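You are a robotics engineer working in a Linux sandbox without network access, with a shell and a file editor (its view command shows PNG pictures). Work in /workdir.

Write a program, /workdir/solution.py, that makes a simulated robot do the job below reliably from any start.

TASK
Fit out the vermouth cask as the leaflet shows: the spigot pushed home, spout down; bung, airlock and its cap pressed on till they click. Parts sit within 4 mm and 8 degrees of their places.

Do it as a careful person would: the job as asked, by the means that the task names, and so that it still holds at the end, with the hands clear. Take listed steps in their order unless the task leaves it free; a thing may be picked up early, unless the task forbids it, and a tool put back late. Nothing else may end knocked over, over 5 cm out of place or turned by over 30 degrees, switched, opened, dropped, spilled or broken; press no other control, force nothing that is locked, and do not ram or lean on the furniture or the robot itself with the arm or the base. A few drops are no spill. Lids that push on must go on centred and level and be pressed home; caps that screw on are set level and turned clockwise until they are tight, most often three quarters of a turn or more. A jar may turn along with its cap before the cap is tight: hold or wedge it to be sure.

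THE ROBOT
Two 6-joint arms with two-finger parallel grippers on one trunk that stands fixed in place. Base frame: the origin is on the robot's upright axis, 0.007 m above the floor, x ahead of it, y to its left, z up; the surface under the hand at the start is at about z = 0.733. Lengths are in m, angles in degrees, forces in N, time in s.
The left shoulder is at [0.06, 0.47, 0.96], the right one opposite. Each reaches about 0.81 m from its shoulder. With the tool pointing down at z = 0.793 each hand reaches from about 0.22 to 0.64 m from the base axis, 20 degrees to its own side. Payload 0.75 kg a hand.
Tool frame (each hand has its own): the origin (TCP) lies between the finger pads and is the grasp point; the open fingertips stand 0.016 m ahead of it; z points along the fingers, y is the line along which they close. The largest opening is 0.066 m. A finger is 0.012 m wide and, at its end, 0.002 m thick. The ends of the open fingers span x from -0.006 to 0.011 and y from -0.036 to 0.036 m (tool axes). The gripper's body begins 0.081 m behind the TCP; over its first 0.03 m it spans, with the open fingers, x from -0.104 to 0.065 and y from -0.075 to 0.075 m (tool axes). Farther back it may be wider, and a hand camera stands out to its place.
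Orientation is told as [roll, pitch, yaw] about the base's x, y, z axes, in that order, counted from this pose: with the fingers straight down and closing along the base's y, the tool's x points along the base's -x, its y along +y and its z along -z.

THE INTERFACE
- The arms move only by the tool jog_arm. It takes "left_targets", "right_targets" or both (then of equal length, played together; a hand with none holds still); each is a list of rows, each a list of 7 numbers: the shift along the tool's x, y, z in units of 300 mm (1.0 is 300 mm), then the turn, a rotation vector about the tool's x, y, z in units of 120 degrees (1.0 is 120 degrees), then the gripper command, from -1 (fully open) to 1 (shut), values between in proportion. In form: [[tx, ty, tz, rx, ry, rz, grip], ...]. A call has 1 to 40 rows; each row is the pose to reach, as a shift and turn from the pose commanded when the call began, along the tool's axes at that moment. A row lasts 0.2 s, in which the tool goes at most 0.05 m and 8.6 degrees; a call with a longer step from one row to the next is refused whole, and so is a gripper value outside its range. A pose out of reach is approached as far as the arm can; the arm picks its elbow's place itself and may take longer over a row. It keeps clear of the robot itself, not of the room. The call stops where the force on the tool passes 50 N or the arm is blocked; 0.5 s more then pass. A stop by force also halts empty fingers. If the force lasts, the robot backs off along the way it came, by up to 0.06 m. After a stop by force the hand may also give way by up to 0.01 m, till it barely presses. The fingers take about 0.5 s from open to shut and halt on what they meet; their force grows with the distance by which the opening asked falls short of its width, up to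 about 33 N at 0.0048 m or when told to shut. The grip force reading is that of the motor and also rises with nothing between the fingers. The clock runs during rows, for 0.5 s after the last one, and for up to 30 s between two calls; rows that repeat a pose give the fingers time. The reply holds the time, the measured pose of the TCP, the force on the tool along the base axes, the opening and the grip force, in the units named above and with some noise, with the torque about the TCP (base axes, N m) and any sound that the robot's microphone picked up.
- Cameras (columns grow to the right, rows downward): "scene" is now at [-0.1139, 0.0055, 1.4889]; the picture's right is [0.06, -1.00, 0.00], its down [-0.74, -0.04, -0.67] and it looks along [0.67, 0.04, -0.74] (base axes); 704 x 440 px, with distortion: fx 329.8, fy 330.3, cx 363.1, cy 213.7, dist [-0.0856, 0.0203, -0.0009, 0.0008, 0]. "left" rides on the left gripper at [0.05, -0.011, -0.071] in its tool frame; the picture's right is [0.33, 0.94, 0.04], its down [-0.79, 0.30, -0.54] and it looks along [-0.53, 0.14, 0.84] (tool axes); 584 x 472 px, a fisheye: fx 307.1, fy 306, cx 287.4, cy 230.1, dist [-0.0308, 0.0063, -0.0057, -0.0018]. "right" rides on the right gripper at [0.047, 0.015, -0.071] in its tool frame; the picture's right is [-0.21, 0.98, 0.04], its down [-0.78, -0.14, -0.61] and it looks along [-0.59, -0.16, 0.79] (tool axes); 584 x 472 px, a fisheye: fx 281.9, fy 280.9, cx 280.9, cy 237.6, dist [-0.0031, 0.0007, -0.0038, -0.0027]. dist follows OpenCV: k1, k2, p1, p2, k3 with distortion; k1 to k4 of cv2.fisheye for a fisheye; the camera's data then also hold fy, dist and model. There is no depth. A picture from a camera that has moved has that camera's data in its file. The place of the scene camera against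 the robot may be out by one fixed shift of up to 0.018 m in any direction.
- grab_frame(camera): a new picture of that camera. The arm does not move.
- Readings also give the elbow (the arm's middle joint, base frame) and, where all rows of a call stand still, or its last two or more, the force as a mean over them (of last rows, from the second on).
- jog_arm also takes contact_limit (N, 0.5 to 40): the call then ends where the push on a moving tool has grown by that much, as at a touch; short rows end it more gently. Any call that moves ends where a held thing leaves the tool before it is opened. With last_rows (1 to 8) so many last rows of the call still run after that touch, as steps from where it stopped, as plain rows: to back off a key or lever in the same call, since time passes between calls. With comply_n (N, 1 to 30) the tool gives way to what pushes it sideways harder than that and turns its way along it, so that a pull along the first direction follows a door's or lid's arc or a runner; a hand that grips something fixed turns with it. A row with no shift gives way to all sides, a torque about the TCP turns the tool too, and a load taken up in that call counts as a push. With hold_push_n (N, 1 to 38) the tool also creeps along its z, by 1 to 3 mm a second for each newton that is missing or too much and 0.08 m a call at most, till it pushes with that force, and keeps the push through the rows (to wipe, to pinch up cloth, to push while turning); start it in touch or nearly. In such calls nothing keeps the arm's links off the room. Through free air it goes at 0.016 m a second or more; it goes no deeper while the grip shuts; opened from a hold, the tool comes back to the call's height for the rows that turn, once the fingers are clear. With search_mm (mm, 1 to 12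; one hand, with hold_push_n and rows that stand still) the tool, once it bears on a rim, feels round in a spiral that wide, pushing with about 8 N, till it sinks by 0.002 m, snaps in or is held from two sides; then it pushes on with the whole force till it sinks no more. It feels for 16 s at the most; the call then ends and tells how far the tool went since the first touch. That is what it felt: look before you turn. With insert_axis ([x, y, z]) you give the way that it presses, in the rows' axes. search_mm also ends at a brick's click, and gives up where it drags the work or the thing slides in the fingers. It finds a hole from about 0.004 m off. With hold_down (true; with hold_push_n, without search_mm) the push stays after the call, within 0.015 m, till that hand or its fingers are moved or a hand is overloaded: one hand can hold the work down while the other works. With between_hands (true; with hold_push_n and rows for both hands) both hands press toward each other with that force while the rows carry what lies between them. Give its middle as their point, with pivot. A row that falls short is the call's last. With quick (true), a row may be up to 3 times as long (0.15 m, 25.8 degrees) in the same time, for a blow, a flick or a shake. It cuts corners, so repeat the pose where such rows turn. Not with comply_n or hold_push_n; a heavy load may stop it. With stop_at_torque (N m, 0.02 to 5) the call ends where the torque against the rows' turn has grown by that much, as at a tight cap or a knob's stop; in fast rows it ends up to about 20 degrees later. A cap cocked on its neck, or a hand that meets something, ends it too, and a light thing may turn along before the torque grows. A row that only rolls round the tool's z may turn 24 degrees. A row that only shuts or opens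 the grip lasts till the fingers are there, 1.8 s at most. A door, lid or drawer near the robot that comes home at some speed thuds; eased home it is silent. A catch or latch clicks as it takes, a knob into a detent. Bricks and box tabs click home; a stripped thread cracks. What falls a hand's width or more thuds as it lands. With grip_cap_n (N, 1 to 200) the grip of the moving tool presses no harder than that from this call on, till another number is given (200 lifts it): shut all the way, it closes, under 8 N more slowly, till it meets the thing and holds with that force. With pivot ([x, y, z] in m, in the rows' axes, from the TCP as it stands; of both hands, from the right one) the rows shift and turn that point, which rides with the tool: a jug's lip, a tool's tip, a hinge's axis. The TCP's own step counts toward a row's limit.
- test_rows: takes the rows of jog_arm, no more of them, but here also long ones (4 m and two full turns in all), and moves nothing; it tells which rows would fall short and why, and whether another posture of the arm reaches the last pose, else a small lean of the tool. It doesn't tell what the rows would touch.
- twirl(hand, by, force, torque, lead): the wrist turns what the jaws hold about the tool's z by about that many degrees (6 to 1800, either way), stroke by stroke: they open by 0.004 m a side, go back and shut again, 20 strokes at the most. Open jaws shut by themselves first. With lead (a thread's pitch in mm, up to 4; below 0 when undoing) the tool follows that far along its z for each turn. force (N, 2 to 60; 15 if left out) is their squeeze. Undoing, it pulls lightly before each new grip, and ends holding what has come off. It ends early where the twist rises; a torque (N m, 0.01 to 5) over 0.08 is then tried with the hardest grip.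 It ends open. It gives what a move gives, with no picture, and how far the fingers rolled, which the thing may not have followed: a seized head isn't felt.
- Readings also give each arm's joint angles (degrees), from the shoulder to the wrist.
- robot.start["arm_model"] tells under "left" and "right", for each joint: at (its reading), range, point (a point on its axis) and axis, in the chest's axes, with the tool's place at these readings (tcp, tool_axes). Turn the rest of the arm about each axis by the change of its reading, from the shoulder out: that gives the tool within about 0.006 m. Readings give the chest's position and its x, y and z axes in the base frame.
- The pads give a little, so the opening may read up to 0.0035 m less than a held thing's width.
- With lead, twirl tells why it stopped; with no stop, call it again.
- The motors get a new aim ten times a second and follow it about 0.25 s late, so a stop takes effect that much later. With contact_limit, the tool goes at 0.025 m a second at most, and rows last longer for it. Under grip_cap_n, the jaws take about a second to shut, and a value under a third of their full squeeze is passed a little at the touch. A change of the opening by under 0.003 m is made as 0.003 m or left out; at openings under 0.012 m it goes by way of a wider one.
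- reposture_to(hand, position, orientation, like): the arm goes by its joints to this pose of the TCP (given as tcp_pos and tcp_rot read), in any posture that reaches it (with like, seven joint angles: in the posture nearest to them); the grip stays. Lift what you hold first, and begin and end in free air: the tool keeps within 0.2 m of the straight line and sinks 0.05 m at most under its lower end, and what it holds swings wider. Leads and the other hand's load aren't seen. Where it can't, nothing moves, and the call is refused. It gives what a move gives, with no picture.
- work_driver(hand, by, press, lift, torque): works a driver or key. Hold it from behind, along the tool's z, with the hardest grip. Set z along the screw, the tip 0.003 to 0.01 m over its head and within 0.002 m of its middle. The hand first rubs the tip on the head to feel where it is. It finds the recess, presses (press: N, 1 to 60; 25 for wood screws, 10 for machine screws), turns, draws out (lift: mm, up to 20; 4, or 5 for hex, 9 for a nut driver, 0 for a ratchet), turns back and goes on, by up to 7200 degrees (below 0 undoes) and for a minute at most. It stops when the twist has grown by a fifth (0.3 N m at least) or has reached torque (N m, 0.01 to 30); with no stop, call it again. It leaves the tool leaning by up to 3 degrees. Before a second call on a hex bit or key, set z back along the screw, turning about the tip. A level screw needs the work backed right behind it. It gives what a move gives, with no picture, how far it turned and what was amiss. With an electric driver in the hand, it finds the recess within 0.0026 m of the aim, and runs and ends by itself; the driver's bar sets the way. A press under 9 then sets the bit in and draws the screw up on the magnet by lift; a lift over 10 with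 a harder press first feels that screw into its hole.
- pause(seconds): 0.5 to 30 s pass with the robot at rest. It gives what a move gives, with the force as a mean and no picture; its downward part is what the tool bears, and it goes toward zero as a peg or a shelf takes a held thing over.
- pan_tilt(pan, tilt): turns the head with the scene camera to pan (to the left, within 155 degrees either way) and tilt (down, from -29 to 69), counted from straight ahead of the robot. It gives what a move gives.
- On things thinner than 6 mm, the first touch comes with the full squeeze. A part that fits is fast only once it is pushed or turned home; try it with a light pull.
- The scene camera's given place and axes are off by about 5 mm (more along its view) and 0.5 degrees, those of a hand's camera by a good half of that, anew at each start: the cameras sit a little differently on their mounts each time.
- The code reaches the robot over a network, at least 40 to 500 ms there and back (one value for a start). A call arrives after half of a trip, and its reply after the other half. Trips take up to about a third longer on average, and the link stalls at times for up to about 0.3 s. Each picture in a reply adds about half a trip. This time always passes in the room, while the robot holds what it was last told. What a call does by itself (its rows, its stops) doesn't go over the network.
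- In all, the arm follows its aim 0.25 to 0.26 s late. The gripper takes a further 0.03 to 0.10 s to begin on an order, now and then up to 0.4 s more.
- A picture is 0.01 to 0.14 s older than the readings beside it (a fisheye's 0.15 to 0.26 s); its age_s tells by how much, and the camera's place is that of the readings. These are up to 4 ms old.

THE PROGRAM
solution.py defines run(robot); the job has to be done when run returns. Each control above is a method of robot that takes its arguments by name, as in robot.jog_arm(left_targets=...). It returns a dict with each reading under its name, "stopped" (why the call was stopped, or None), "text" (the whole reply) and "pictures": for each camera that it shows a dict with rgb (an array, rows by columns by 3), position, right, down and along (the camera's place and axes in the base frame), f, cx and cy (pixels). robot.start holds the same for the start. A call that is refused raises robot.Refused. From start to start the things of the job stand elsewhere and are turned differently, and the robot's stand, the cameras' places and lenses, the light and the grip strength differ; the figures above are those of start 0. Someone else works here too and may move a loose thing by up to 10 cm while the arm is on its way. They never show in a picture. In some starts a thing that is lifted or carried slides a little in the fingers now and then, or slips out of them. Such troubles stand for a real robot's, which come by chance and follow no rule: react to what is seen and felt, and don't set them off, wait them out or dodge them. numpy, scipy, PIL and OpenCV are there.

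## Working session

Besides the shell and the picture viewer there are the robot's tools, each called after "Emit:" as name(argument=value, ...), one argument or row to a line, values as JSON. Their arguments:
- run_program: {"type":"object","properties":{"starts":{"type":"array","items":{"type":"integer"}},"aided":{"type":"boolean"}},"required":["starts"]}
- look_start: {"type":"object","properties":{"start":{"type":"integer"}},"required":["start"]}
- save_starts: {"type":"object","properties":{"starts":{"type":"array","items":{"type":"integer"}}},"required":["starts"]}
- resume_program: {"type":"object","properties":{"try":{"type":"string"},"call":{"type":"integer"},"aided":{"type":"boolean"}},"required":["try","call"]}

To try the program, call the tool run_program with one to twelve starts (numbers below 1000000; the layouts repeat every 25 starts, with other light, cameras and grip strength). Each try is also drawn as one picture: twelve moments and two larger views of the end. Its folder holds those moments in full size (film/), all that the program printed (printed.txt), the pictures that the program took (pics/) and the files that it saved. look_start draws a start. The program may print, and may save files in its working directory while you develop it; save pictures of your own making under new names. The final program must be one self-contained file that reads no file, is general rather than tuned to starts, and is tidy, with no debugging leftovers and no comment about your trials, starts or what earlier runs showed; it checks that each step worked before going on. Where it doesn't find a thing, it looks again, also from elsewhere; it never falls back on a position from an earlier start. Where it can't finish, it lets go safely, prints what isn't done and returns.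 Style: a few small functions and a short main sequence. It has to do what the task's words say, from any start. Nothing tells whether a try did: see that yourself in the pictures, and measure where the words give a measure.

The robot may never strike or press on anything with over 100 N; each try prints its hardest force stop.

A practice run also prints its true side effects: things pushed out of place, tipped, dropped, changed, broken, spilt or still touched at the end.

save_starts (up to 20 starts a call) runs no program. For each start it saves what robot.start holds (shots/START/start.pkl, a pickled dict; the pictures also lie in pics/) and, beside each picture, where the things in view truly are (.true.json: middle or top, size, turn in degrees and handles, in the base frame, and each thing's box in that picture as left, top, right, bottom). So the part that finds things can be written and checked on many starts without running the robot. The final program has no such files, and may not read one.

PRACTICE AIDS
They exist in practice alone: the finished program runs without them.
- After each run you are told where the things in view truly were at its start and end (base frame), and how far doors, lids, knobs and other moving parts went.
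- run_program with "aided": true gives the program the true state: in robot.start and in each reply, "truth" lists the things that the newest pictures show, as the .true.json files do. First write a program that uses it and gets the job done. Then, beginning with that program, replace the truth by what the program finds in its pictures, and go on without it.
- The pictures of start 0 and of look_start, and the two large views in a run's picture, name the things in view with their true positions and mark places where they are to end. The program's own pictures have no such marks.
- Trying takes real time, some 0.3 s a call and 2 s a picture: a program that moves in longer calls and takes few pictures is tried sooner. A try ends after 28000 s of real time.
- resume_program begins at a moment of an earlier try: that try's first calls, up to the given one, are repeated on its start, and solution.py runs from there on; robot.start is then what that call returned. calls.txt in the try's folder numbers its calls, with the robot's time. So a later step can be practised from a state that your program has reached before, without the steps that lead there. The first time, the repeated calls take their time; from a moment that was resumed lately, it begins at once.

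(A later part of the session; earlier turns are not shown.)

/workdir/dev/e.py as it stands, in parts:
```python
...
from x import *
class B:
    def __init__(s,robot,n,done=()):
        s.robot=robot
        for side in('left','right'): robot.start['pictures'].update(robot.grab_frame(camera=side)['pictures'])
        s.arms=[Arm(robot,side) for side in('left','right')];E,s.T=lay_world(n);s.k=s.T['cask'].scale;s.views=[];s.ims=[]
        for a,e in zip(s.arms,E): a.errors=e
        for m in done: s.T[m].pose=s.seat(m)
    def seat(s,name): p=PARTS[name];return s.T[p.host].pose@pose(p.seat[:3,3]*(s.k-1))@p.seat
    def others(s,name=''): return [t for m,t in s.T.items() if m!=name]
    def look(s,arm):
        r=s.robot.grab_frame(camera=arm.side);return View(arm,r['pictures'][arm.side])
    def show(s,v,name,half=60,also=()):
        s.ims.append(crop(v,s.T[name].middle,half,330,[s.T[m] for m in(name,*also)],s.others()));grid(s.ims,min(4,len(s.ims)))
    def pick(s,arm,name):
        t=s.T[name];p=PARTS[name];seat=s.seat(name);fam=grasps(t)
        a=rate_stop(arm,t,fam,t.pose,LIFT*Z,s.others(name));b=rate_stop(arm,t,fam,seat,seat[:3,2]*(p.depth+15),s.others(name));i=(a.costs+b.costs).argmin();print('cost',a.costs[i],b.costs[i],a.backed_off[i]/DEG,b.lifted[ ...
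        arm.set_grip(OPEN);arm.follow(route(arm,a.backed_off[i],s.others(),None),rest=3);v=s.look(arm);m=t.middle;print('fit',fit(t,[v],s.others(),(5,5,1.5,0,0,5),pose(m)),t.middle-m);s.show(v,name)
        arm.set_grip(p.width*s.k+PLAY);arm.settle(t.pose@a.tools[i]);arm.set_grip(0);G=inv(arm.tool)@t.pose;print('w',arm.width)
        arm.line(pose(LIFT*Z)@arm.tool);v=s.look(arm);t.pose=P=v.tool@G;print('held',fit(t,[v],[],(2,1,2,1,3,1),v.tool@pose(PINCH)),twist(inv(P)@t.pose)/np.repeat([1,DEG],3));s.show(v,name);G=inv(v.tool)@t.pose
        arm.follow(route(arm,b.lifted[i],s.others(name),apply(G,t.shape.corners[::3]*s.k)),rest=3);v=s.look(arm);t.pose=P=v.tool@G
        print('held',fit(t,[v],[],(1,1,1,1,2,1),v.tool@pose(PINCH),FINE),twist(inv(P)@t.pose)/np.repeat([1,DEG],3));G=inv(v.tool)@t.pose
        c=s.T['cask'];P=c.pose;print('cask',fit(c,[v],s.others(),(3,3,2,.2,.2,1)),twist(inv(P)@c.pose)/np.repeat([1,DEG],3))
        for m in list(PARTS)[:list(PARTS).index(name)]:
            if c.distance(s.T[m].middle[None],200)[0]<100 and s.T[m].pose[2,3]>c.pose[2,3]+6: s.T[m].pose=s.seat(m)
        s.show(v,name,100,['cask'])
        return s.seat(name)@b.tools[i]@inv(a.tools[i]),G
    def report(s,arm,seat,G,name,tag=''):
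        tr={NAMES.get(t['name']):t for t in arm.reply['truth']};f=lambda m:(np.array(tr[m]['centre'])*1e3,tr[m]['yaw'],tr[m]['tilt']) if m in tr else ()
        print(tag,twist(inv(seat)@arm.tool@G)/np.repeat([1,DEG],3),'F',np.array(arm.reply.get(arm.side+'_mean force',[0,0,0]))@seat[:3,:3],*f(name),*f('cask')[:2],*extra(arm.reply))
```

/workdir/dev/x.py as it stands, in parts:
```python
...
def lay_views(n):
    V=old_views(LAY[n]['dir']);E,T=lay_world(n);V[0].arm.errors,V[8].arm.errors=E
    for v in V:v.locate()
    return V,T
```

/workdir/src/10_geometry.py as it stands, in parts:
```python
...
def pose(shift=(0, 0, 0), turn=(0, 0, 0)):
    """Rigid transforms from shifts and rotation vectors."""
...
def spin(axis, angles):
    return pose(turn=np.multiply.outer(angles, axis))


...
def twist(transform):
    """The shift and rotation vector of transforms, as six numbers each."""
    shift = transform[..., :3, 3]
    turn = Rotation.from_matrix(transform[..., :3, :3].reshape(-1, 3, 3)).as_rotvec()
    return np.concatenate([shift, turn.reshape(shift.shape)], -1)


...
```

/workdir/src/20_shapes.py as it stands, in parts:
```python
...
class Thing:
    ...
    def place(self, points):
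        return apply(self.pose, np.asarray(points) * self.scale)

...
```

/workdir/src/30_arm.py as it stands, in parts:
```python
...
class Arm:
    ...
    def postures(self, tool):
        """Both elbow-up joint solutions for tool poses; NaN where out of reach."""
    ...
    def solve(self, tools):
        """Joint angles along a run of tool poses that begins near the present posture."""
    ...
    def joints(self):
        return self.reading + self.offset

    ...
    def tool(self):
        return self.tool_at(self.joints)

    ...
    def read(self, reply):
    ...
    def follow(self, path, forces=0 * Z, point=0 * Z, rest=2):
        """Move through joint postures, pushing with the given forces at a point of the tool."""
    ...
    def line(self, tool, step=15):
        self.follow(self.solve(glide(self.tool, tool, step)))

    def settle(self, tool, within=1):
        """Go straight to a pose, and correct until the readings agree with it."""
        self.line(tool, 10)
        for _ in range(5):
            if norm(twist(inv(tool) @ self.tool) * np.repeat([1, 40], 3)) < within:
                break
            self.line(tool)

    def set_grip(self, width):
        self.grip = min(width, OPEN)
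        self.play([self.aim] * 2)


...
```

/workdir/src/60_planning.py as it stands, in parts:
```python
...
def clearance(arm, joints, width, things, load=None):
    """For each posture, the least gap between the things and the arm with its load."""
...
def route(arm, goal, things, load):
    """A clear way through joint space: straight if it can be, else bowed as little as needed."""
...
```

View /workdir/dev/v.jpg

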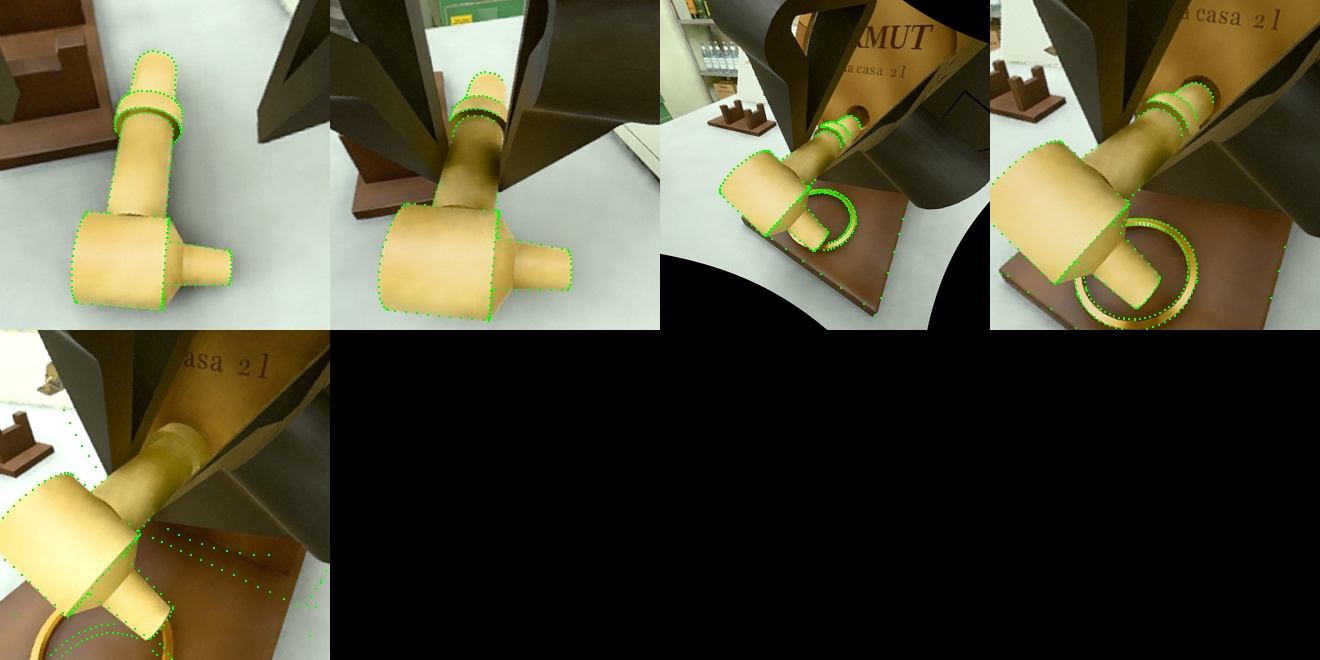

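```bash
cd /workdir; cat > solution.py <<'E'
import sys;sys.path.insert(0,'/workdir/dev')
from e import *
def run(robot):
    b=B(robot,113);L,R=b.arms;sg=np.sign(b.T['spigot'].pose[2,1]);PARTS['spigot'].seat=PARTS['spigot'].seat@spin(Z,sg*-60*DEG)
    seat,G=b.pick(L,'spigot');at=lambda h,a=0:seat@pose(h*Z,a*sg*DEG*Z)@inv(G);t=b.T['spigot']
    L.settle(at(31),.7);L.line(at(4),2);L.line(at(4,20),5);b.report(L,seat,G,'spigot','in')
    L.set_grip(34);b.report(L,seat,G,'spigot','open');L.line(at(4,-20),10);b.report(L,seat,G,'spigot','back')
    v=b.look(L);t.pose=seat@pose(4*Z,20*sg*DEG*Z);seat=seat@spin(Z,60*sg*DEG);print(fit(t,[v],[],(1,1,3,2,2,10),t.pose),twist(inv(seat)@t.pose)/np.repeat([1,DEG],3));b.show(v,'spigot',60,['cask'])
    L.set_grip(0);b.report(L,seat,G,'spigot','shut');v=b.look(L);print(fit(t,[v],[],(1,1,3,2,2,10),t.pose),twist(inv(seat)@t.pose)/np.repeat([1,DEG],3));G=inv(v.tool)@t.pose
    L.line(at(20,-40),3);L.line(at(20),5);b.report(L,seat,G,'spigot','rolled')
    for h in(15,10,7,4,2,0,-3,-6,-10,0,4,10,15):
        L.line(at(h),2);b.report(L,seat,G,'spigot',h)
        if h in(-10,15): v=b.look(L);t.pose=v.tool@G;b.show(v,'spigot',60,['cask'])
E
```

```text
(no output)
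```

Emit:
resume_program(
  try="011_start113",
  call=35,
  aided=true,
)

```text
start 113: the program ran to its end; ended at 126 s after 43 calls; force stops 0; side effects: vc tap is still touched; picture: runs/016_start113/film.png
truly, at the start (base frame, m): vermouth cask middle [0.426, 0.184, 0.838], turned -95.0 degrees; wooden spigot middle [0.492, 0.355, 0.75], turned 78.0 degrees; spigot handle middle [0.559, -0.174, 0.757], turned 12.0 degrees; copper drip cup middle [0.25, 0.43, 0.75], turned -131.0 degrees; airlock float middle [0.614, 0.116, 0.763], turned -139.0 degrees; bored bung middle [0.441, 0.012, 0.75], turned -49.0 degrees; airlock body middle [0.452, -0.067, 0.756], turned 125.0 degrees; airlock cap middle [0.33, 0.02, 0.75], turned 37.0 degrees; fittings block middle [0.559, -0.051, 0.748], turned -78.0 degrees; tap rest middle [0.444, 0.432, 0.758], turned -85.0 degrees; leaflet middle [0.675, 0.387, 0.862], turned -77.0 degrees
truly, at the end (base frame, m): vermouth cask middle [0.428, 0.182, 0.838], turned -95.0 degrees; wooden spigot middle [0.342, 0.191, 0.811], turned -96.0 degrees; spigot handle middle [0.559, -0.174, 0.757], turned 12.0 degrees; copper drip cup middle [0.25, 0.43, 0.75], turned -131.0 degrees; airlock float middle [0.614, 0.116, 0.763], turned -139.0 degrees; bored bung middle [0.441, 0.012, 0.75], turned -49.0 degrees; airlock body middle [0.452, -0.067, 0.756], turned 125.0 degrees; airlock cap middle [0.33, 0.02, 0.75], turned 37.0 degrees; tap rest middle [0.443, 0.433, 0.758], turned -86.0 degrees; fittings block middle [0.559, -0.051, 0.748], turned -78.0 degrees; leaflet middle [0.675, 0.387, 0.862], turned -77.0 degrees
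cost 1.696720631117154 1.9248912978826547 [ -20.2   33.2   93.4   10.5   55.7 -103.2] [-60.4  30.9  98.4  26.5  72.3 -64.9]
fit 0.8297266421785062 [-0.1  0.2  0.3]
w 18.2
held 0.7356163048952419 [ 0.8  0.1  0.2  0.2 -0.1 -0.2]
held 0.5550045908557399 [ 0.2  0.5  0.1  0.1 -0.1  0.5]
cask 0.6580411386378658 [ 1.4  0.5 -0.4 -0.  -0.  -0.1]
in [  0.9  -0.    3.4  -0.2  -0.  -20.2] F [14.7  3.7  9.2] [352. 185. 813.] -96.0 45 [426. 184. 838.] -95.0
open [  0.6  -0.2   3.8   0.1   0.1 -20.3] F [14.8  4.1  9.4] [352. 185. 812.] -97.0 43 [426. 184. 838.] -95.0
back [-0.4 -2.   3.3 -0.1 -0.1 20.2] F [-12.5  -1.7 -10.1] [352. 185. 812.] -97.0 43 [426. 184. 838.] -95.0
0.5402810658147222 [ 0.2 -0.1  3.7 -0.4 -1.9 43.3]
shut [ 1.5 -1.3  3.4 -0.1 -0.  80.1] F [ -1.5 -11.4 -10.5] [353. 184. 812.] -96.0 45 [426. 184. 838.] -95.0
0.6984047191827838 [ 0.5  0.   3.6  0.2 -2.3 44.7]
rolled [ 0.8  0.5 20.   0.2 -0.2  0.1] F [ 4.6 14.8  9. ] [336. 192. 811.] -95.0 1 [426. 184. 838.] -95.0
15 [ 0.7  0.6 16.3 -0.1 -0.  -0. ] F [ 4.5 13.7 10. ] [340. 192. 811.] -96.0 1 [426. 184. 838.] -95.0
10 [ 0.9  0.3 11.  -0.2 -0.1  0.1] F [ 4.5 14.9 10.6] [345. 191. 811.] -96.0 1 [426. 184. 838.] -95.0
7 [ 0.9  0.4  7.4 -0.1 -0.1 -0. ] F [ 4.5 15.5 11.1] [349. 191. 811.] -95.0 1 [426. 184. 838.] -95.0
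4 [ 0.8  0.4  4.4 -0.1 -0.2  0. ] F [ 5.7 14.9 11. ] [352. 191. 811.] -96.0 1 [426. 184. 838.] -95.0
2 [ 0.9  0.4  2.8 -0.1 -0.2  0.1] F [ 5.5 14.6 11.2] [354. 191. 811.] -96.0 1 [426. 184. 838.] -95.0
0 [ 0.8  0.4  2.1 -0.1 -0.1 -0. ] F [ 5.8 15.5 13.4] [354. 191. 811.] -96.0 1 [426. 184. 838.] -95.0
-3 [ 0.4  0.4  2.   0.5 -0.1 -0.4] F [ 7.1 18.3 18.9] [354. 190. 811.] -95.0 1 [426. 184. 838.] -95.0
-6 [ 0.6 -0.3  1.1  0.9 -0.1 -0.5] F [ 9.6 20.6 23.5] [355. 189. 811.] -95.0 1 [426. 183. 838.] -95.0
-10 [ 0.4 -0.6  0.3  1.2 -0.1 -0.5] F [10.4 17.1 23.9] [356. 189. 811.] -95.0 0 [427. 183. 838.] -95.0
0 [ 0.3 -0.7 -0.3 -0.   0.1  0.1] F [ -8.4 -18.7 -12.2] [357. 189. 811.] -96.0 0 [428. 182. 838.] -95.0
4 [ 0.3 -0.6  3.4  0.   0.2 -0. ] F [ -8.3 -16.3 -12.3] [353. 189. 811.] -96.0 0 [428. 182. 838.] -95.0
10 [ 0.6 -0.6 10.4 -0.1  0.2 -0. ] F [ -7.6 -16.7 -12. ] [346. 190. 811.] -96.0 1 [428. 182. 838.] -95.0
15 [ 0.4 -0.3 15.2  0.1  0.2 -0.1] F [ -8.3 -17.2 -11.8] [342. 191. 811.] -96.0 1 [428. 182. 838.] -95.0
```

```bash
cd /workdir; python3 - <<'E'
s=open('solution.py').read()
s=s[:s.index("    for h in(15,10,7")]+'''    L.line(at(2),2);b.report(L,seat,G,'spigot',2);q=L.joints.copy()
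    c=b.T['cask'];p=c.place([20,-25,177]);az=np.arctan2(*(p-R.shoulder)[1::-1]);T=pose(p,az*Z)@spin(Y,-60*DEG)@FINGERS_DOWN@pose([-2.7,0,-16.5]);R.set_grip(10)
    R.follow(route(R,R.postures(pose(40*Z)@T)[0],b.others(),None));R.line(T,5);qr=R.solve([T])[0];tip=np.array([2.7,0,16.5]);d=seat[:3,2]
    R.follow([qr]*4,np.outer([8,15,22,30],-Z),tip);b.report(L,seat,G,'spigot','braced')
    for F in(5,10,15,20,25,30,34):
        R.follow([qr],-30*Z+F*.6*d,tip);L.follow([q],-F*d,G[:3,3]);b.report(L,seat,G,'spigot',F)
    for F in(25,16,8,0): L.follow([q],-F*d,G[:3,3]);R.follow([qr],-30*Z+F*.6*d,tip)
    for h in(2,6,12,0): L.line(at(h),2);b.report(L,seat,G,'spigot',h)
    L.set_grip(36);b.report(L,seat,G,'spigot','open');L.read(robot.pause(seconds=3));b.report(L,seat,G,'spigot','wait');L.set_grip(0)
    for h in(6,12): L.line(at(h),2);b.report(L,seat,G,'spigot',h)
'''
open('solution.py','w').write(s)
E
sed -i "s/print('cost',/0 and print('cost',/" dev/e.py
```

```text
(no output)
```

Emit:
resume_program(
  try="011_start113",
  call=35,
  aided=true,
)

```text
start 113: the program crashed; ended at 122 s after 34 calls; force stops 1, the hardest at 50 N; side effects: vc tap is still touched; picture: runs/017_start113/film.png
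truly, at the start (base frame, m): vermouth cask middle [0.426, 0.184, 0.838], turned -95.0 degrees; wooden spigot middle [0.492, 0.355, 0.75], turned 78.0 degrees; spigot handle middle [0.559, -0.174, 0.757], turned 12.0 degrees; copper drip cup middle [0.25, 0.43, 0.75], turned -131.0 degrees; airlock float middle [0.614, 0.116, 0.763], turned -139.0 degrees; bored bung middle [0.441, 0.012, 0.75], turned -49.0 degrees; airlock body middle [0.452, -0.067, 0.756], turned 125.0 degrees; airlock cap middle [0.33, 0.02, 0.75], turned 37.0 degrees; fittings block middle [0.559, -0.051, 0.748], turned -78.0 degrees; tap rest middle [0.444, 0.432, 0.758], turned -85.0 degrees; leaflet middle [0.675, 0.387, 0.862], turned -77.0 degrees
truly, at the end (base frame, m): vermouth cask middle [0.426, 0.184, 0.838], turned -95.0 degrees; wooden spigot middle [0.354, 0.191, 0.811], turned -96.0 degrees; spigot handle middle [0.559, -0.174, 0.757], turned 12.0 degrees; copper drip cup middle [0.25, 0.43, 0.75], turned -131.0 degrees; airlock float middle [0.614, 0.116, 0.763], turned -139.0 degrees; bored bung middle [0.441, 0.012, 0.75], turned -49.0 degrees; airlock body middle [0.452, -0.067, 0.756], turned 125.0 degrees; airlock cap middle [0.33, 0.02, 0.75], turned 37.0 degrees; fittings block middle [0.559, -0.051, 0.748], turned -78.0 degrees; tap rest middle [0.443, 0.433, 0.758], turned -86.0 degrees; leaflet middle [0.675, 0.387, 0.862], turned -77.0 degrees
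fit 0.8268755855505575 [-0.1  0.1  0.4]
w 18.2
held 0.7543229226568641 [ 0.7  0.1  0.4  0.2 -0.1 -0.2]
held 0.8189693175806669 [ 0.1 -0.1  0.  -0.  -0.1 -0.1]
cask 0.6473303567502898 [ 1.3  0.6 -0.2 -0.   0.  -0.1]
in [  0.4  -0.    3.4   0.1  -0.1 -20.2] F [12.9  2.5  8.1] [352. 185. 813.] -96.0 41 [426. 184. 838.] -95.0
open [ -0.2   0.1   3.6   0.1   0.3 -20.3] F [12.2  2.2  7.4] [352. 185. 812.] -97.0 42 [426. 184. 838.] -95.0
back [-0.4 -1.7  3.9 -0.3  0.1 20. ] F [-12.5  -1.  -10. ] [352. 185. 812.] -97.0 42 [426. 184. 838.] -95.0
0.6575802271963749 [ 0.1 -0.5  3.8 -0.6 -2.  42.1]
shut [ 1.2 -1.2  3.6 -0.2  0.  80.3] F [-1.6 -9.8 -9.2] [353. 185. 812.] -97.0 43 [426. 184. 838.] -95.0
0.7050242506527745 [ 0.5 -0.3  3.4 -0.2 -2.3 43.1]
rolled [ 0.5 -0.  19.8 -0.2 -0.2 -0.2] F [ 4.2 14.   8.6] [337. 192. 811.] -96.0 1 [426. 184. 838.] -95.0
2 [ 0.6  0.3  2.1 -0.2 -0.  -0.3] F [ 4.1 14.7 11.4] [354. 191. 811.] -96.0 1 [426. 184. 838.] -95.0
Traceback (most recent call last):
  File "solution.py", line 14, in run
    R.follow([qr]*4,np.outer([8,15,22,30],-Z),tip);b.report(L,seat,G,'spigot','braced')
    ~~~~~~~~^^^^^^^^^^^^^^^^^^^^^^^^^^^^^^^^^^^^^^
  File "/workdir/src/30_arm.py", line 133, in follow
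    self.play(aims[1:] + aims[-1:] * rest)
    ~~~~~~~~~^^^^^^^^^^^^^^^^^^^^^^^^^^^^^
  File "/workdir/src/30_arm.py", line 154, in play
    raise Setback(f'the {self.side} arm was stopped: {self.reply["stopped"]}')
x.Setback: the right arm was stopped: stopped in row 5 (right hand): the force on the tool passed its limit at 50 N (the readings are from after the stop); the commanded pose is now the measured one
```

```bash
cd /workdir; sed -i 's/\[8,15,22,30\]/[5,10,14,18]/; s/-30\*Z/-18*Z/g; s/(5,10,15,20,25,30,34)/(5,10,15,20,24)/; s/(25,16,8,0)/(16,8,0)/; s/F\*.6\*d/F*.7*d/g' solution.py; sed -i "s/'spigot','braced')/'spigot','braced');print(R.reply['right_mean force'],(R.joints-qr)\/DEG,qr\/DEG)/" solution.py
```

```text
(no output)
```

Emit:
resume_program(
  try="011_start113",
  call=35,
  aided=true,
)

```text
start 113: the program crashed; ended at 124 s after 35 calls; force stops 1, the hardest at 50 N; side effects: vc cask is still touched; vc tap is still touched; picture: runs/018_start113/film.png
truly, at the start (base frame, m): vermouth cask middle [0.426, 0.184, 0.838], turned -95.0 degrees; wooden spigot middle [0.492, 0.355, 0.75], turned 78.0 degrees; spigot handle middle [0.559, -0.174, 0.757], turned 12.0 degrees; copper drip cup middle [0.25, 0.43, 0.75], turned -131.0 degrees; airlock float middle [0.614, 0.116, 0.763], turned -139.0 degrees; bored bung middle [0.441, 0.012, 0.75], turned -49.0 degrees; airlock body middle [0.452, -0.067, 0.756], turned 125.0 degrees; airlock cap middle [0.33, 0.02, 0.75], turned 37.0 degrees; fittings block middle [0.559, -0.051, 0.748], turned -78.0 degrees; tap rest middle [0.444, 0.432, 0.758], turned -85.0 degrees; leaflet middle [0.675, 0.387, 0.862], turned -77.0 degrees
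truly, at the end (base frame, m): vermouth cask middle [0.426, 0.184, 0.838], turned -95.0 degrees; wooden spigot middle [0.354, 0.191, 0.811], turned -96.0 degrees; spigot handle middle [0.559, -0.174, 0.757], turned 12.0 degrees; copper drip cup middle [0.25, 0.43, 0.75], turned -131.0 degrees; airlock float middle [0.614, 0.116, 0.763], turned -139.0 degrees; bored bung middle [0.441, 0.012, 0.75], turned -49.0 degrees; airlock body middle [0.452, -0.067, 0.756], turned 125.0 degrees; airlock cap middle [0.33, 0.02, 0.75], turned 37.0 degrees; tap rest middle [0.444, 0.433, 0.758], turned -85.0 degrees; fittings block middle [0.559, -0.051, 0.748], turned -78.0 degrees; leaflet middle [0.675, 0.387, 0.862], turned -77.0 degrees
fit 0.8213285836014672 [-0.2  0.2  0.3]
w 18.2
held 0.7461276187845001 [ 0.6 -0.3 -0.   0.1 -0.5 -0.2]
held 0.5155971708903566 [ 0.1  0.5  0.2  0.2 -0.   0.3]
cask 0.6292941089743913 [ 1.1  0.6 -0.2 -0.   0.  -0.1]
in [  0.7   0.2   3.6   0.   -0.2 -20. ] F [14.7  4.2  9. ] [352. 185. 813.] -97.0 47 [426. 184. 838.] -95.0
open [  0.2  -0.3   4.   -0.2  -0.  -20.3] F [14.   3.6  9.1] [352. 185. 812.] -97.0 45 [426. 184. 838.] -95.0
back [ 0.2 -2.1  3.3 -0.4 -0.2 20. ] F [-12.7  -1.4 -10.4] [352. 185. 812.] -97.0 45 [426. 184. 838.] -95.0
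0.525863411934337 [ 0.1 -0.1  3.6 -0.3 -1.9 44.8]
shut [ 1.5 -0.9  3.6 -0.1 -0.  80.1] F [-2.  -8.2 -7.2] [352. 185. 812.] -97.0 45 [426. 184. 838.] -95.0
0.7187245037053615 [ 0.2 -0.2  3.9 -0.5 -2.2 44.6]
rolled [ 0.7  0.4 20.   0.1  0.1 -0.2] F [ 3.6 15.3  9.2] [336. 192. 811.] -95.0 1 [426. 184. 838.] -95.0
2 [ 0.6  0.6  2.9 -0.  -0.3 -0.1] F [ 4.9 15.3 11. ] [353. 191. 811.] -96.0 0 [426. 184. 838.] -95.0
braced [ 0.6  0.6  2.9 -0.  -0.3 -0.1] F [ 4.9 15.3 11. ] [353. 191. 811.] -96.0 0 [426. 184. 838.] -95.0
[19.02, 22.28, 24.22] [-0.4 -0.6  0.1 -0.8  1.2  1.6] [55.1 53.2 47.7 -0.2 19.   0.4]
Traceback (most recent call last):
  File "solution.py", line 16, in run
    R.follow([qr],-18*Z+F*.7*d,tip);L.follow([q],-F*d,G[:3,3]);b.report(L,seat,G,'spigot',F)
                                    ~~~~~~~~^^^^^^^^^^^^^^^^^^
  File "/workdir/src/30_arm.py", line 133, in follow
    self.play(aims[1:] + aims[-1:] * rest)
    ~~~~~~~~~^^^^^^^^^^^^^^^^^^^^^^^^^^^^^
  File "/workdir/src/30_arm.py", line 154, in play
    raise Setback(f'the {self.side} arm was stopped: {self.reply["stopped"]}')
x.Setback: the left arm was stopped: stopped in row 2 (right hand): the force on the tool passed its limit at 50 N (the readings are from after the stop); the commanded pose is now the measured one
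```

```bash
cd /workdir; sed -i 's/p=c.place(\[20,-25,177\])/p=c.place([-176,-50,10])/; s/spin(Y,-60\*DEG)@FING/spin(Y,-55*DEG)@FING/; s/F\*.7\*d/F*.5*d/g' solution.py; sed -i 's/^        arm.set_grip(OPEN);/        print=(lambda *a:0) if QUIET else __builtins__["print"];arm.set_grip(OPEN);/; s/^class B:/QUIET=1\nclass B:/; s/;0 and print(.cost.*$//' dev/e.py; sed -i "s/;b.report(L,seat,G,'spigot','\(in\|back\|shut\|rolled\)')//g" solution.py
```

```text
(no output)
```

Emit:
resume_program(
  try="011_start113",
  call=35,
  aided=true,
)

```text
start 113: the program crashed; ended at 110 s after 29 calls; force stops 0; side effects: vc tap is still touched; picture: runs/019_start113/film.png
truly, at the start (base frame, m): vermouth cask middle [0.426, 0.184, 0.838], turned -95.0 degrees; wooden spigot middle [0.492, 0.355, 0.75], turned 78.0 degrees; spigot handle middle [0.559, -0.174, 0.757], turned 12.0 degrees; copper drip cup middle [0.25, 0.43, 0.75], turned -131.0 degrees; airlock float middle [0.614, 0.116, 0.763], turned -139.0 degrees; bored bung middle [0.441, 0.012, 0.75], turned -49.0 degrees; airlock body middle [0.452, -0.067, 0.756], turned 125.0 degrees; airlock cap middle [0.33, 0.02, 0.75], turned 37.0 degrees; fittings block middle [0.559, -0.051, 0.748], turned -78.0 degrees; tap rest middle [0.444, 0.432, 0.758], turned -85.0 degrees; leaflet middle [0.675, 0.387, 0.862], turned -77.0 degrees
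truly, at the end (base frame, m): vermouth cask middle [0.426, 0.184, 0.838], turned -95.0 degrees; wooden spigot middle [0.354, 0.19, 0.811], turned -95.0 degrees; spigot handle middle [0.559, -0.174, 0.757], turned 12.0 degrees; copper drip cup middle [0.25, 0.43, 0.75], turned -131.0 degrees; bored bung middle [0.441, 0.012, 0.75], turned -49.0 degrees; airlock body middle [0.452, -0.067, 0.756], turned 125.0 degrees; airlock cap middle [0.33, 0.02, 0.75], turned 37.0 degrees; tap rest middle [0.444, 0.433, 0.758], turned -85.0 degrees; fittings block middle [0.559, -0.051, 0.748], turned -78.0 degrees; leaflet middle [0.675, 0.387, 0.862], turned -77.0 degrees
open [  0.3   0.1   3.7   0.1   0.1 -20.3] F [13.2  3.5  8.5] [352. 186. 812.] -98.0 41 [426. 184. 838.] -95.0
0.6794754330053349 [ 0.4 -0.2  4.  -0.8 -1.9 40.5]
0.6969520641167278 [ 0.3 -0.3  3.9 -0.6 -2.1 40.8]
2 [ 0.6  0.2  1.9  0.2 -0.2 -0.2] F [ 5.1 14.9 11.2] [354. 190. 811.] -95.0 1 [426. 184. 838.] -95.0
Traceback (most recent call last):
  File "solution.py", line 13, in run
    R.follow(route(R,R.postures(pose(40*Z)@T)[0],b.others(),None));R.line(T,5);qr=R.solve([T])[0];tip=np.array([2.7,0,16.5]);d=seat[:3,2]
             ~~~~~^^^^^^^^^^^^^^^^^^^^^^^^^^^^^^^^^^^^^^^^^^^^^^^
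  File "/workdir/src/60_planning.py", line 61, in route
    raise Setback(f'no clear way for the {arm.side} arm')
x.Setback: no clear way for the right arm
```

```bash
cd /workdir; sed -i 's/R.postures(pose(40\*Z)@T)\[0\]/min(R.postures(pose(40*Z)@T),key=norm)/; s/spin(Y,-55\*DEG)@FING/spin(Y,-72*DEG)@FING/' solution.py; python3 - <<'E'
import sys;sys.path.insert(0,'dev')
from x import *
V,W=lay_views(13);R=V[8].arm;c=W['cask'];p=c.place([-176,-50,10]);az=np.arctan2(*(p-R.shoulder)[1::-1]);T=pose(p,az*Z)@spin(Y,-72*DEG)@FINGERS_DOWN@pose([-2.7,0,-16.5])
for f in(0,np.pi):
    q=R.postures(T@spin(Z,f));print(q/DEG,clearance(R,q,10,[W['table']]))
E
```

```text
[[  69.8   57.4   89.3 -179.7   38.8  179.9]
 [  69.8   57.4   89.3    0.3  -38.8   -0.1]] [-32.3 -32.3]
[[  69.8   57.4   89.3 -179.7   38.8   -0.1]
 [  69.8   57.4   89.3    0.3  -38.8  179.9]] [-44.8 -44.8]
```

```bash
cd /workdir; ls; ls src dev; wc -l src/*.py dev/e.py dev/x.py
```

```text
dev
pics
runs
shots
solution.py
src
start0
dev:
__pycache__
a1.py
a2.py
a3.py
a4.py
a5.py
a6.py
a7.py
a8.py
b1.py
b2.py
b3.py
b4.py
b5.py
b6.py
b7.py
b8.py
b9.py
ba.py
c1.py
c2.py
c3.py
c4.py
closeup_run.py
dims.py
e.py
lag.npy
layouts.pkl
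layouts.py
lib.py
m0.jpg
m1.jpg
m2.jpg
m3.jpg
mont.py
plot.py
tab.py
truths.pkl
truths.py
v.jpg
v2.jpg
x.py

src:
10_geometry.py
20_shapes.py
25_parts.py
30_arm.py
40_vision.py
45_calibration.py
60_planning.py
   75 src/10_geometry.py
  113 src/20_shapes.py
   24 src/25_parts.py
  176 src/30_arm.py
  115 src/40_vision.py
   97 src/45_calibration.py
  100 src/60_planning.py
   32 dev/e.py
   50 dev/x.py
  782 total
```

```bash
cd /workdir; cat src/10_geometry.py src/20_shapes.py src/25_parts.py
```

```text
"""Fit out the vermouth cask: drip cup, spigot, handle, bung, airlock, float and cap.

The hand cameras survey the table, which also calibrates both arms. Each part is then
found by its outline, carried (by way of the table where it must change hands or grip),
fitted and checked by sight. Lengths are in mm, angles in radians, forces in N; poses
are 4 x 4 matrices in the base frame unless their name says otherwise.
"""
from dataclasses import dataclass, field
from itertools import combinations, product

import cv2
import numpy as np
from numpy.linalg import inv, norm
from scipy import ndimage, sparse
from scipy.spatial import ConvexHull
from scipy.spatial.transform import Rotation

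DEG = np.pi / 180
X, Y, Z = np.eye(3)


class Setback(Exception):
    """A step did not come out as planned."""


# ---------------------------------------------------------------------------- geometry

def pose(shift=(0, 0, 0), turn=(0, 0, 0)):
    """Rigid transforms from shifts and rotation vectors."""
    shift, turn = np.broadcast_arrays(np.asarray(shift, float), np.asarray(turn, float))
    out = np.tile(np.eye(4), shift.shape[:-1] + (1, 1))
    matrices = Rotation.from_rotvec(turn.reshape(-1, 3).copy()).as_matrix()
    out[..., :3, :3] = matrices.reshape(turn.shape + (3,))
    out[..., :3, 3] = shift
    return out


def spin(axis, angles):
    return pose(turn=np.multiply.outer(angles, axis))


def nudge(six):
    return pose(six[..., :3], six[..., 3:])


def twist(transform):
    """The shift and rotation vector of transforms, as six numbers each."""
    shift = transform[..., :3, 3]
    turn = Rotation.from_matrix(transform[..., :3, :3].reshape(-1, 3, 3)).as_rotvec()
    return np.concatenate([shift, turn.reshape(shift.shape)], -1)


def apply(transform, points):
    """Every one of the points under every one of the transforms."""
    points = np.asarray(points, float)
    if points.ndim == 1:
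        return transform[..., :3, :3] @ points + transform[..., :3, 3]
    return points @ np.swapaxes(transform[..., :3, :3], -1, -2) + transform[..., None, :3, 3]


def unit(vectors):
    return vectors / (norm(vectors, axis=-1, keepdims=True) + 1e-12)


def skew(vectors):
    return np.cross(np.eye(3), vectors[..., None, :])


def glide(start, end, step):
    """Poses along the straight way from start to end, at most step apart."""
    way = twist(inv(start) @ end)
    count = int(max(norm(way[:3]), 150 * norm(way[3:])) / step) + 1
    return start @ nudge(np.linspace(0, way, count + 1)[1:])


# ------------------------------------------------------------------------------ shapes

def lathe(*profile, axis=Z, at=(0, 0, 0)):
    """Corners of a convex turned solid, from (radius, height) pairs."""
    around = apply(spin(axis, np.arange(24) * 15 * DEG), np.roll(axis, 1))
    return np.concatenate([radius * around + height * axis for radius, height in profile]) + at


def box(*spans):
    return np.array(list(product(*spans)), float)


class Shape:
    """A union of convex solids. Those given as clear do not hide what lies behind them."""

    def __init__(self, *solids, clear=()):
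        self.corners = np.concatenate([*solids, *clear])
        self.middle = (self.corners.min(0) + self.corners.max(0)) / 2
        self.radius = norm(self.corners - self.middle, axis=1).max()
        self.solids, edges = [], []
        for corners in (*solids, *clear):
            hull, middle = ConvexHull(corners), corners.mean(0)
            radius = norm(corners - middle, axis=1).max()
            self.solids.append((middle, radius, np.unique(hull.equations.round(4), axis=0)))
            for face, corner in np.argwhere(hull.neighbors > np.arange(len(hull.neighbors))[:, None]):
                normals = hull.equations[[face, hull.neighbors[face, corner]], :3]
                start, end = corners[np.delete(hull.simplices[face], corner)]
                if normals[0] @ normals[1] < .9999:
                    count = int(norm(end - start) / max(3, radius / 9)) + 1
                    edges += [(start + (end - start) * (k + .5) / count, unit(end - start), *normals)
                              for k in range(count)]
        self.opaque, self.edges = self.solids[:len(solids)], np.swapaxes(edges, 0, 1)


@dataclass(eq=False)
class Thing:
    name: str
    shape: Shape
    pose: np.ndarray
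    scale: float = 1

    def place(self, points):
        return apply(self.pose, np.asarray(points) * self.scale)

    def local(self, points):
        return apply(inv(self.pose), points) / self.scale

    @property
    def middle(self):
        return self.place(self.shape.middle)

    def distance(self, points, far=60):
        """How far points lie outside the thing, up to far."""
        points = self.local(points)
        out = np.full(points.shape[:-1], float(far))
        close = norm(points - self.shape.middle, axis=-1) < self.shape.radius + far
        points, gaps = points[close], out[close]
        for middle, radius, planes in self.shape.solids:
            near = norm(points - middle, axis=1) - radius < gaps
            gaps[near] = np.minimum(gaps[near], (planes[:, :3] @ points[near].T + planes[:, 3:]).max(0) * self.scale)
        out[close] = gaps
        return out

    def hides(self, eye, points, margin):
        """Which of the points the thing, grown by margin, hides from the eye."""
        eye = self.local(eye)
        rays, hidden = self.local(points) - eye, np.zeros(len(points), bool)
        directions = unit(rays)
        for middle, radius, planes in self.shape.opaque:
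            near = ~hidden & (norm(middle - eye) ** 2 - (directions @ (middle - eye)) ** 2 < (radius + margin) ** 2)
            if near.any():
                rate = planes[:, :3] @ rays[near].T + 1e-9
                share = (margin - planes[:, :3] @ eye - planes[:, 3])[:, None] / rate
                hidden[near] = np.where(rate < 0, share, 0).max(0) < np.where(rate > 0, share, 1).min(0)
        return hidden

    def outline(self, eye):
        """Points and directions of the edges that show from the eye."""
        points, along, first, second = self.shape.edges
        to_eye = unit(self.local(eye) - points)
        facing = np.sort([(first * to_eye).sum(1), (second * to_eye).sum(1)], axis=0)
        shown = (facing[1] > 0) & ((facing[0] < 0) | ((first * second).sum(1) < .85))
        shown[shown] = ~self.hides(eye, self.place(points[shown]), -.15)
        return self.place(points[shown]), along[shown] @ self.pose[:3, :3].T


def staves(*profile):
    return lathe(*profile, axis=X, at=110.7 * Z)


def disc(radius, height, **place):
    return lathe((radius, height - .1), (radius, height), **place)


HOOPS = [(71.4, 34.9), (70, 48.1), (65.4, 75.9), (61.7, 92.8)]
CASK = Shape(staves((71.4, -34.9), (72.1, 0), (71.4, 34.9)),
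             *[staves(*np.multiply(HOOPS[k:k + 2], (1, end))) for k in range(3) for end in (1, -1)],
             *[box((54.2 * end, 69.6 * end), (-55, 55), (10, 62)) for end in (1, -1)],
             box((-184.8, 84.6), (-59.7, 59.7), (.5, 10)), lathe((19.1, 175), (19.1, 195)),
             clear=[disc(13.8, 195.1), disc(25, 15.8, at=-150 * X), disc(29, 15.5, at=-150 * X)])
BLOCK = Shape(box((-85, 85), (-40, 40), (0, 22)))
REST = Shape(box((-60, 60), (-25, 25), (0, 8)), box((-26, -18), (-20, 20), (8, 40)), box((18, 26), (-20, 20), (8, 40)))
CUP = Shape(lathe((21.4, 0), (26, 26)))
SPIGOT = Shape(lathe((8.3, 0), (9.3, 25.4)), lathe((12.4, 25.4), (12.4, 33.4)), lathe((9.5, 33.4), (9.5, 80)),
               lathe((13.5, -10.6), (13.5, 14.2), axis=X, at=83.4 * Z), lathe((6.5, -10), (5, -29.6), axis=X, at=83.4 * Z),
               clear=[disc(6.8, 14.3, axis=X, at=83.4 * Z)])
HANDLE = Shape(lathe((5.1, 0), (5.1, 17.3)), lathe((8.8, 17.3), (8.8, 23)), box((-3.6, 3.6), (-16.2, 16.2), (23, 39)))
BUNG = Shape(lathe((11, 0), (12.2, 12)), lathe((17, 12), (17, 26)), clear=[disc(6, 26.1)])
AIRLOCK = Shape(lathe((3.8, 0), (3.8, 16.5)), lathe((3.8, 15.5), (19, 23.5), (19, 66)))
FLOAT = Shape(lathe((12.5, 0), (12.5, 31.5), (4.4, 36.5)), lathe((4.4, 35.5), (4.4, 51.2)))
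CAP = Shape(lathe((22.4, 0), (22.4, 10)), lathe((15.8, 10), (15.8, 25.4)))


@dataclass
class Part:
    """How a part is held, and where and how it is fitted to its host."""
    shape: Shape
    host: str
    seat: np.ndarray    # its pose in the host's frame
    depth: float        # how far it goes in, along its own -z
    force: float        # the push that takes it home
    width: float        # its thickness where it is held
    heights: list       # where along its axis it may be held
    symmetry: int = 24  # how many turns about its axis look alike


PARTS = {
    'cup': Part(CUP, 'cask', pose((-150, 0, 10)), 6, 0, 51, [18]),
    'spigot': Part(SPIGOT, 'cask', pose((-66, 0, 79.6), -90 * DEG * Y), 25, 30, 19, [50, 58], 1),
    'handle': Part(HANDLE, 'spigot', pose((-3.1, 0, 83.4), 90 * DEG * Y), 17, 10, 7.2, [31], 2),
    'bung': Part(BUNG, 'cask', pose(183 * Z), 12, 35, 34, [20, 22.5]),
    'airlock': Part(AIRLOCK, 'bung', pose(10.5 * Z), 15.5, 35, 38, [38, 52]),
    'float': Part(FLOAT, 'airlock', pose(25 * Z), 41, 0, 9, [49]),
    'cap': Part(CAP, 'airlock', pose(59 * Z), 17, 35, 32, [19, 22]),
}
```

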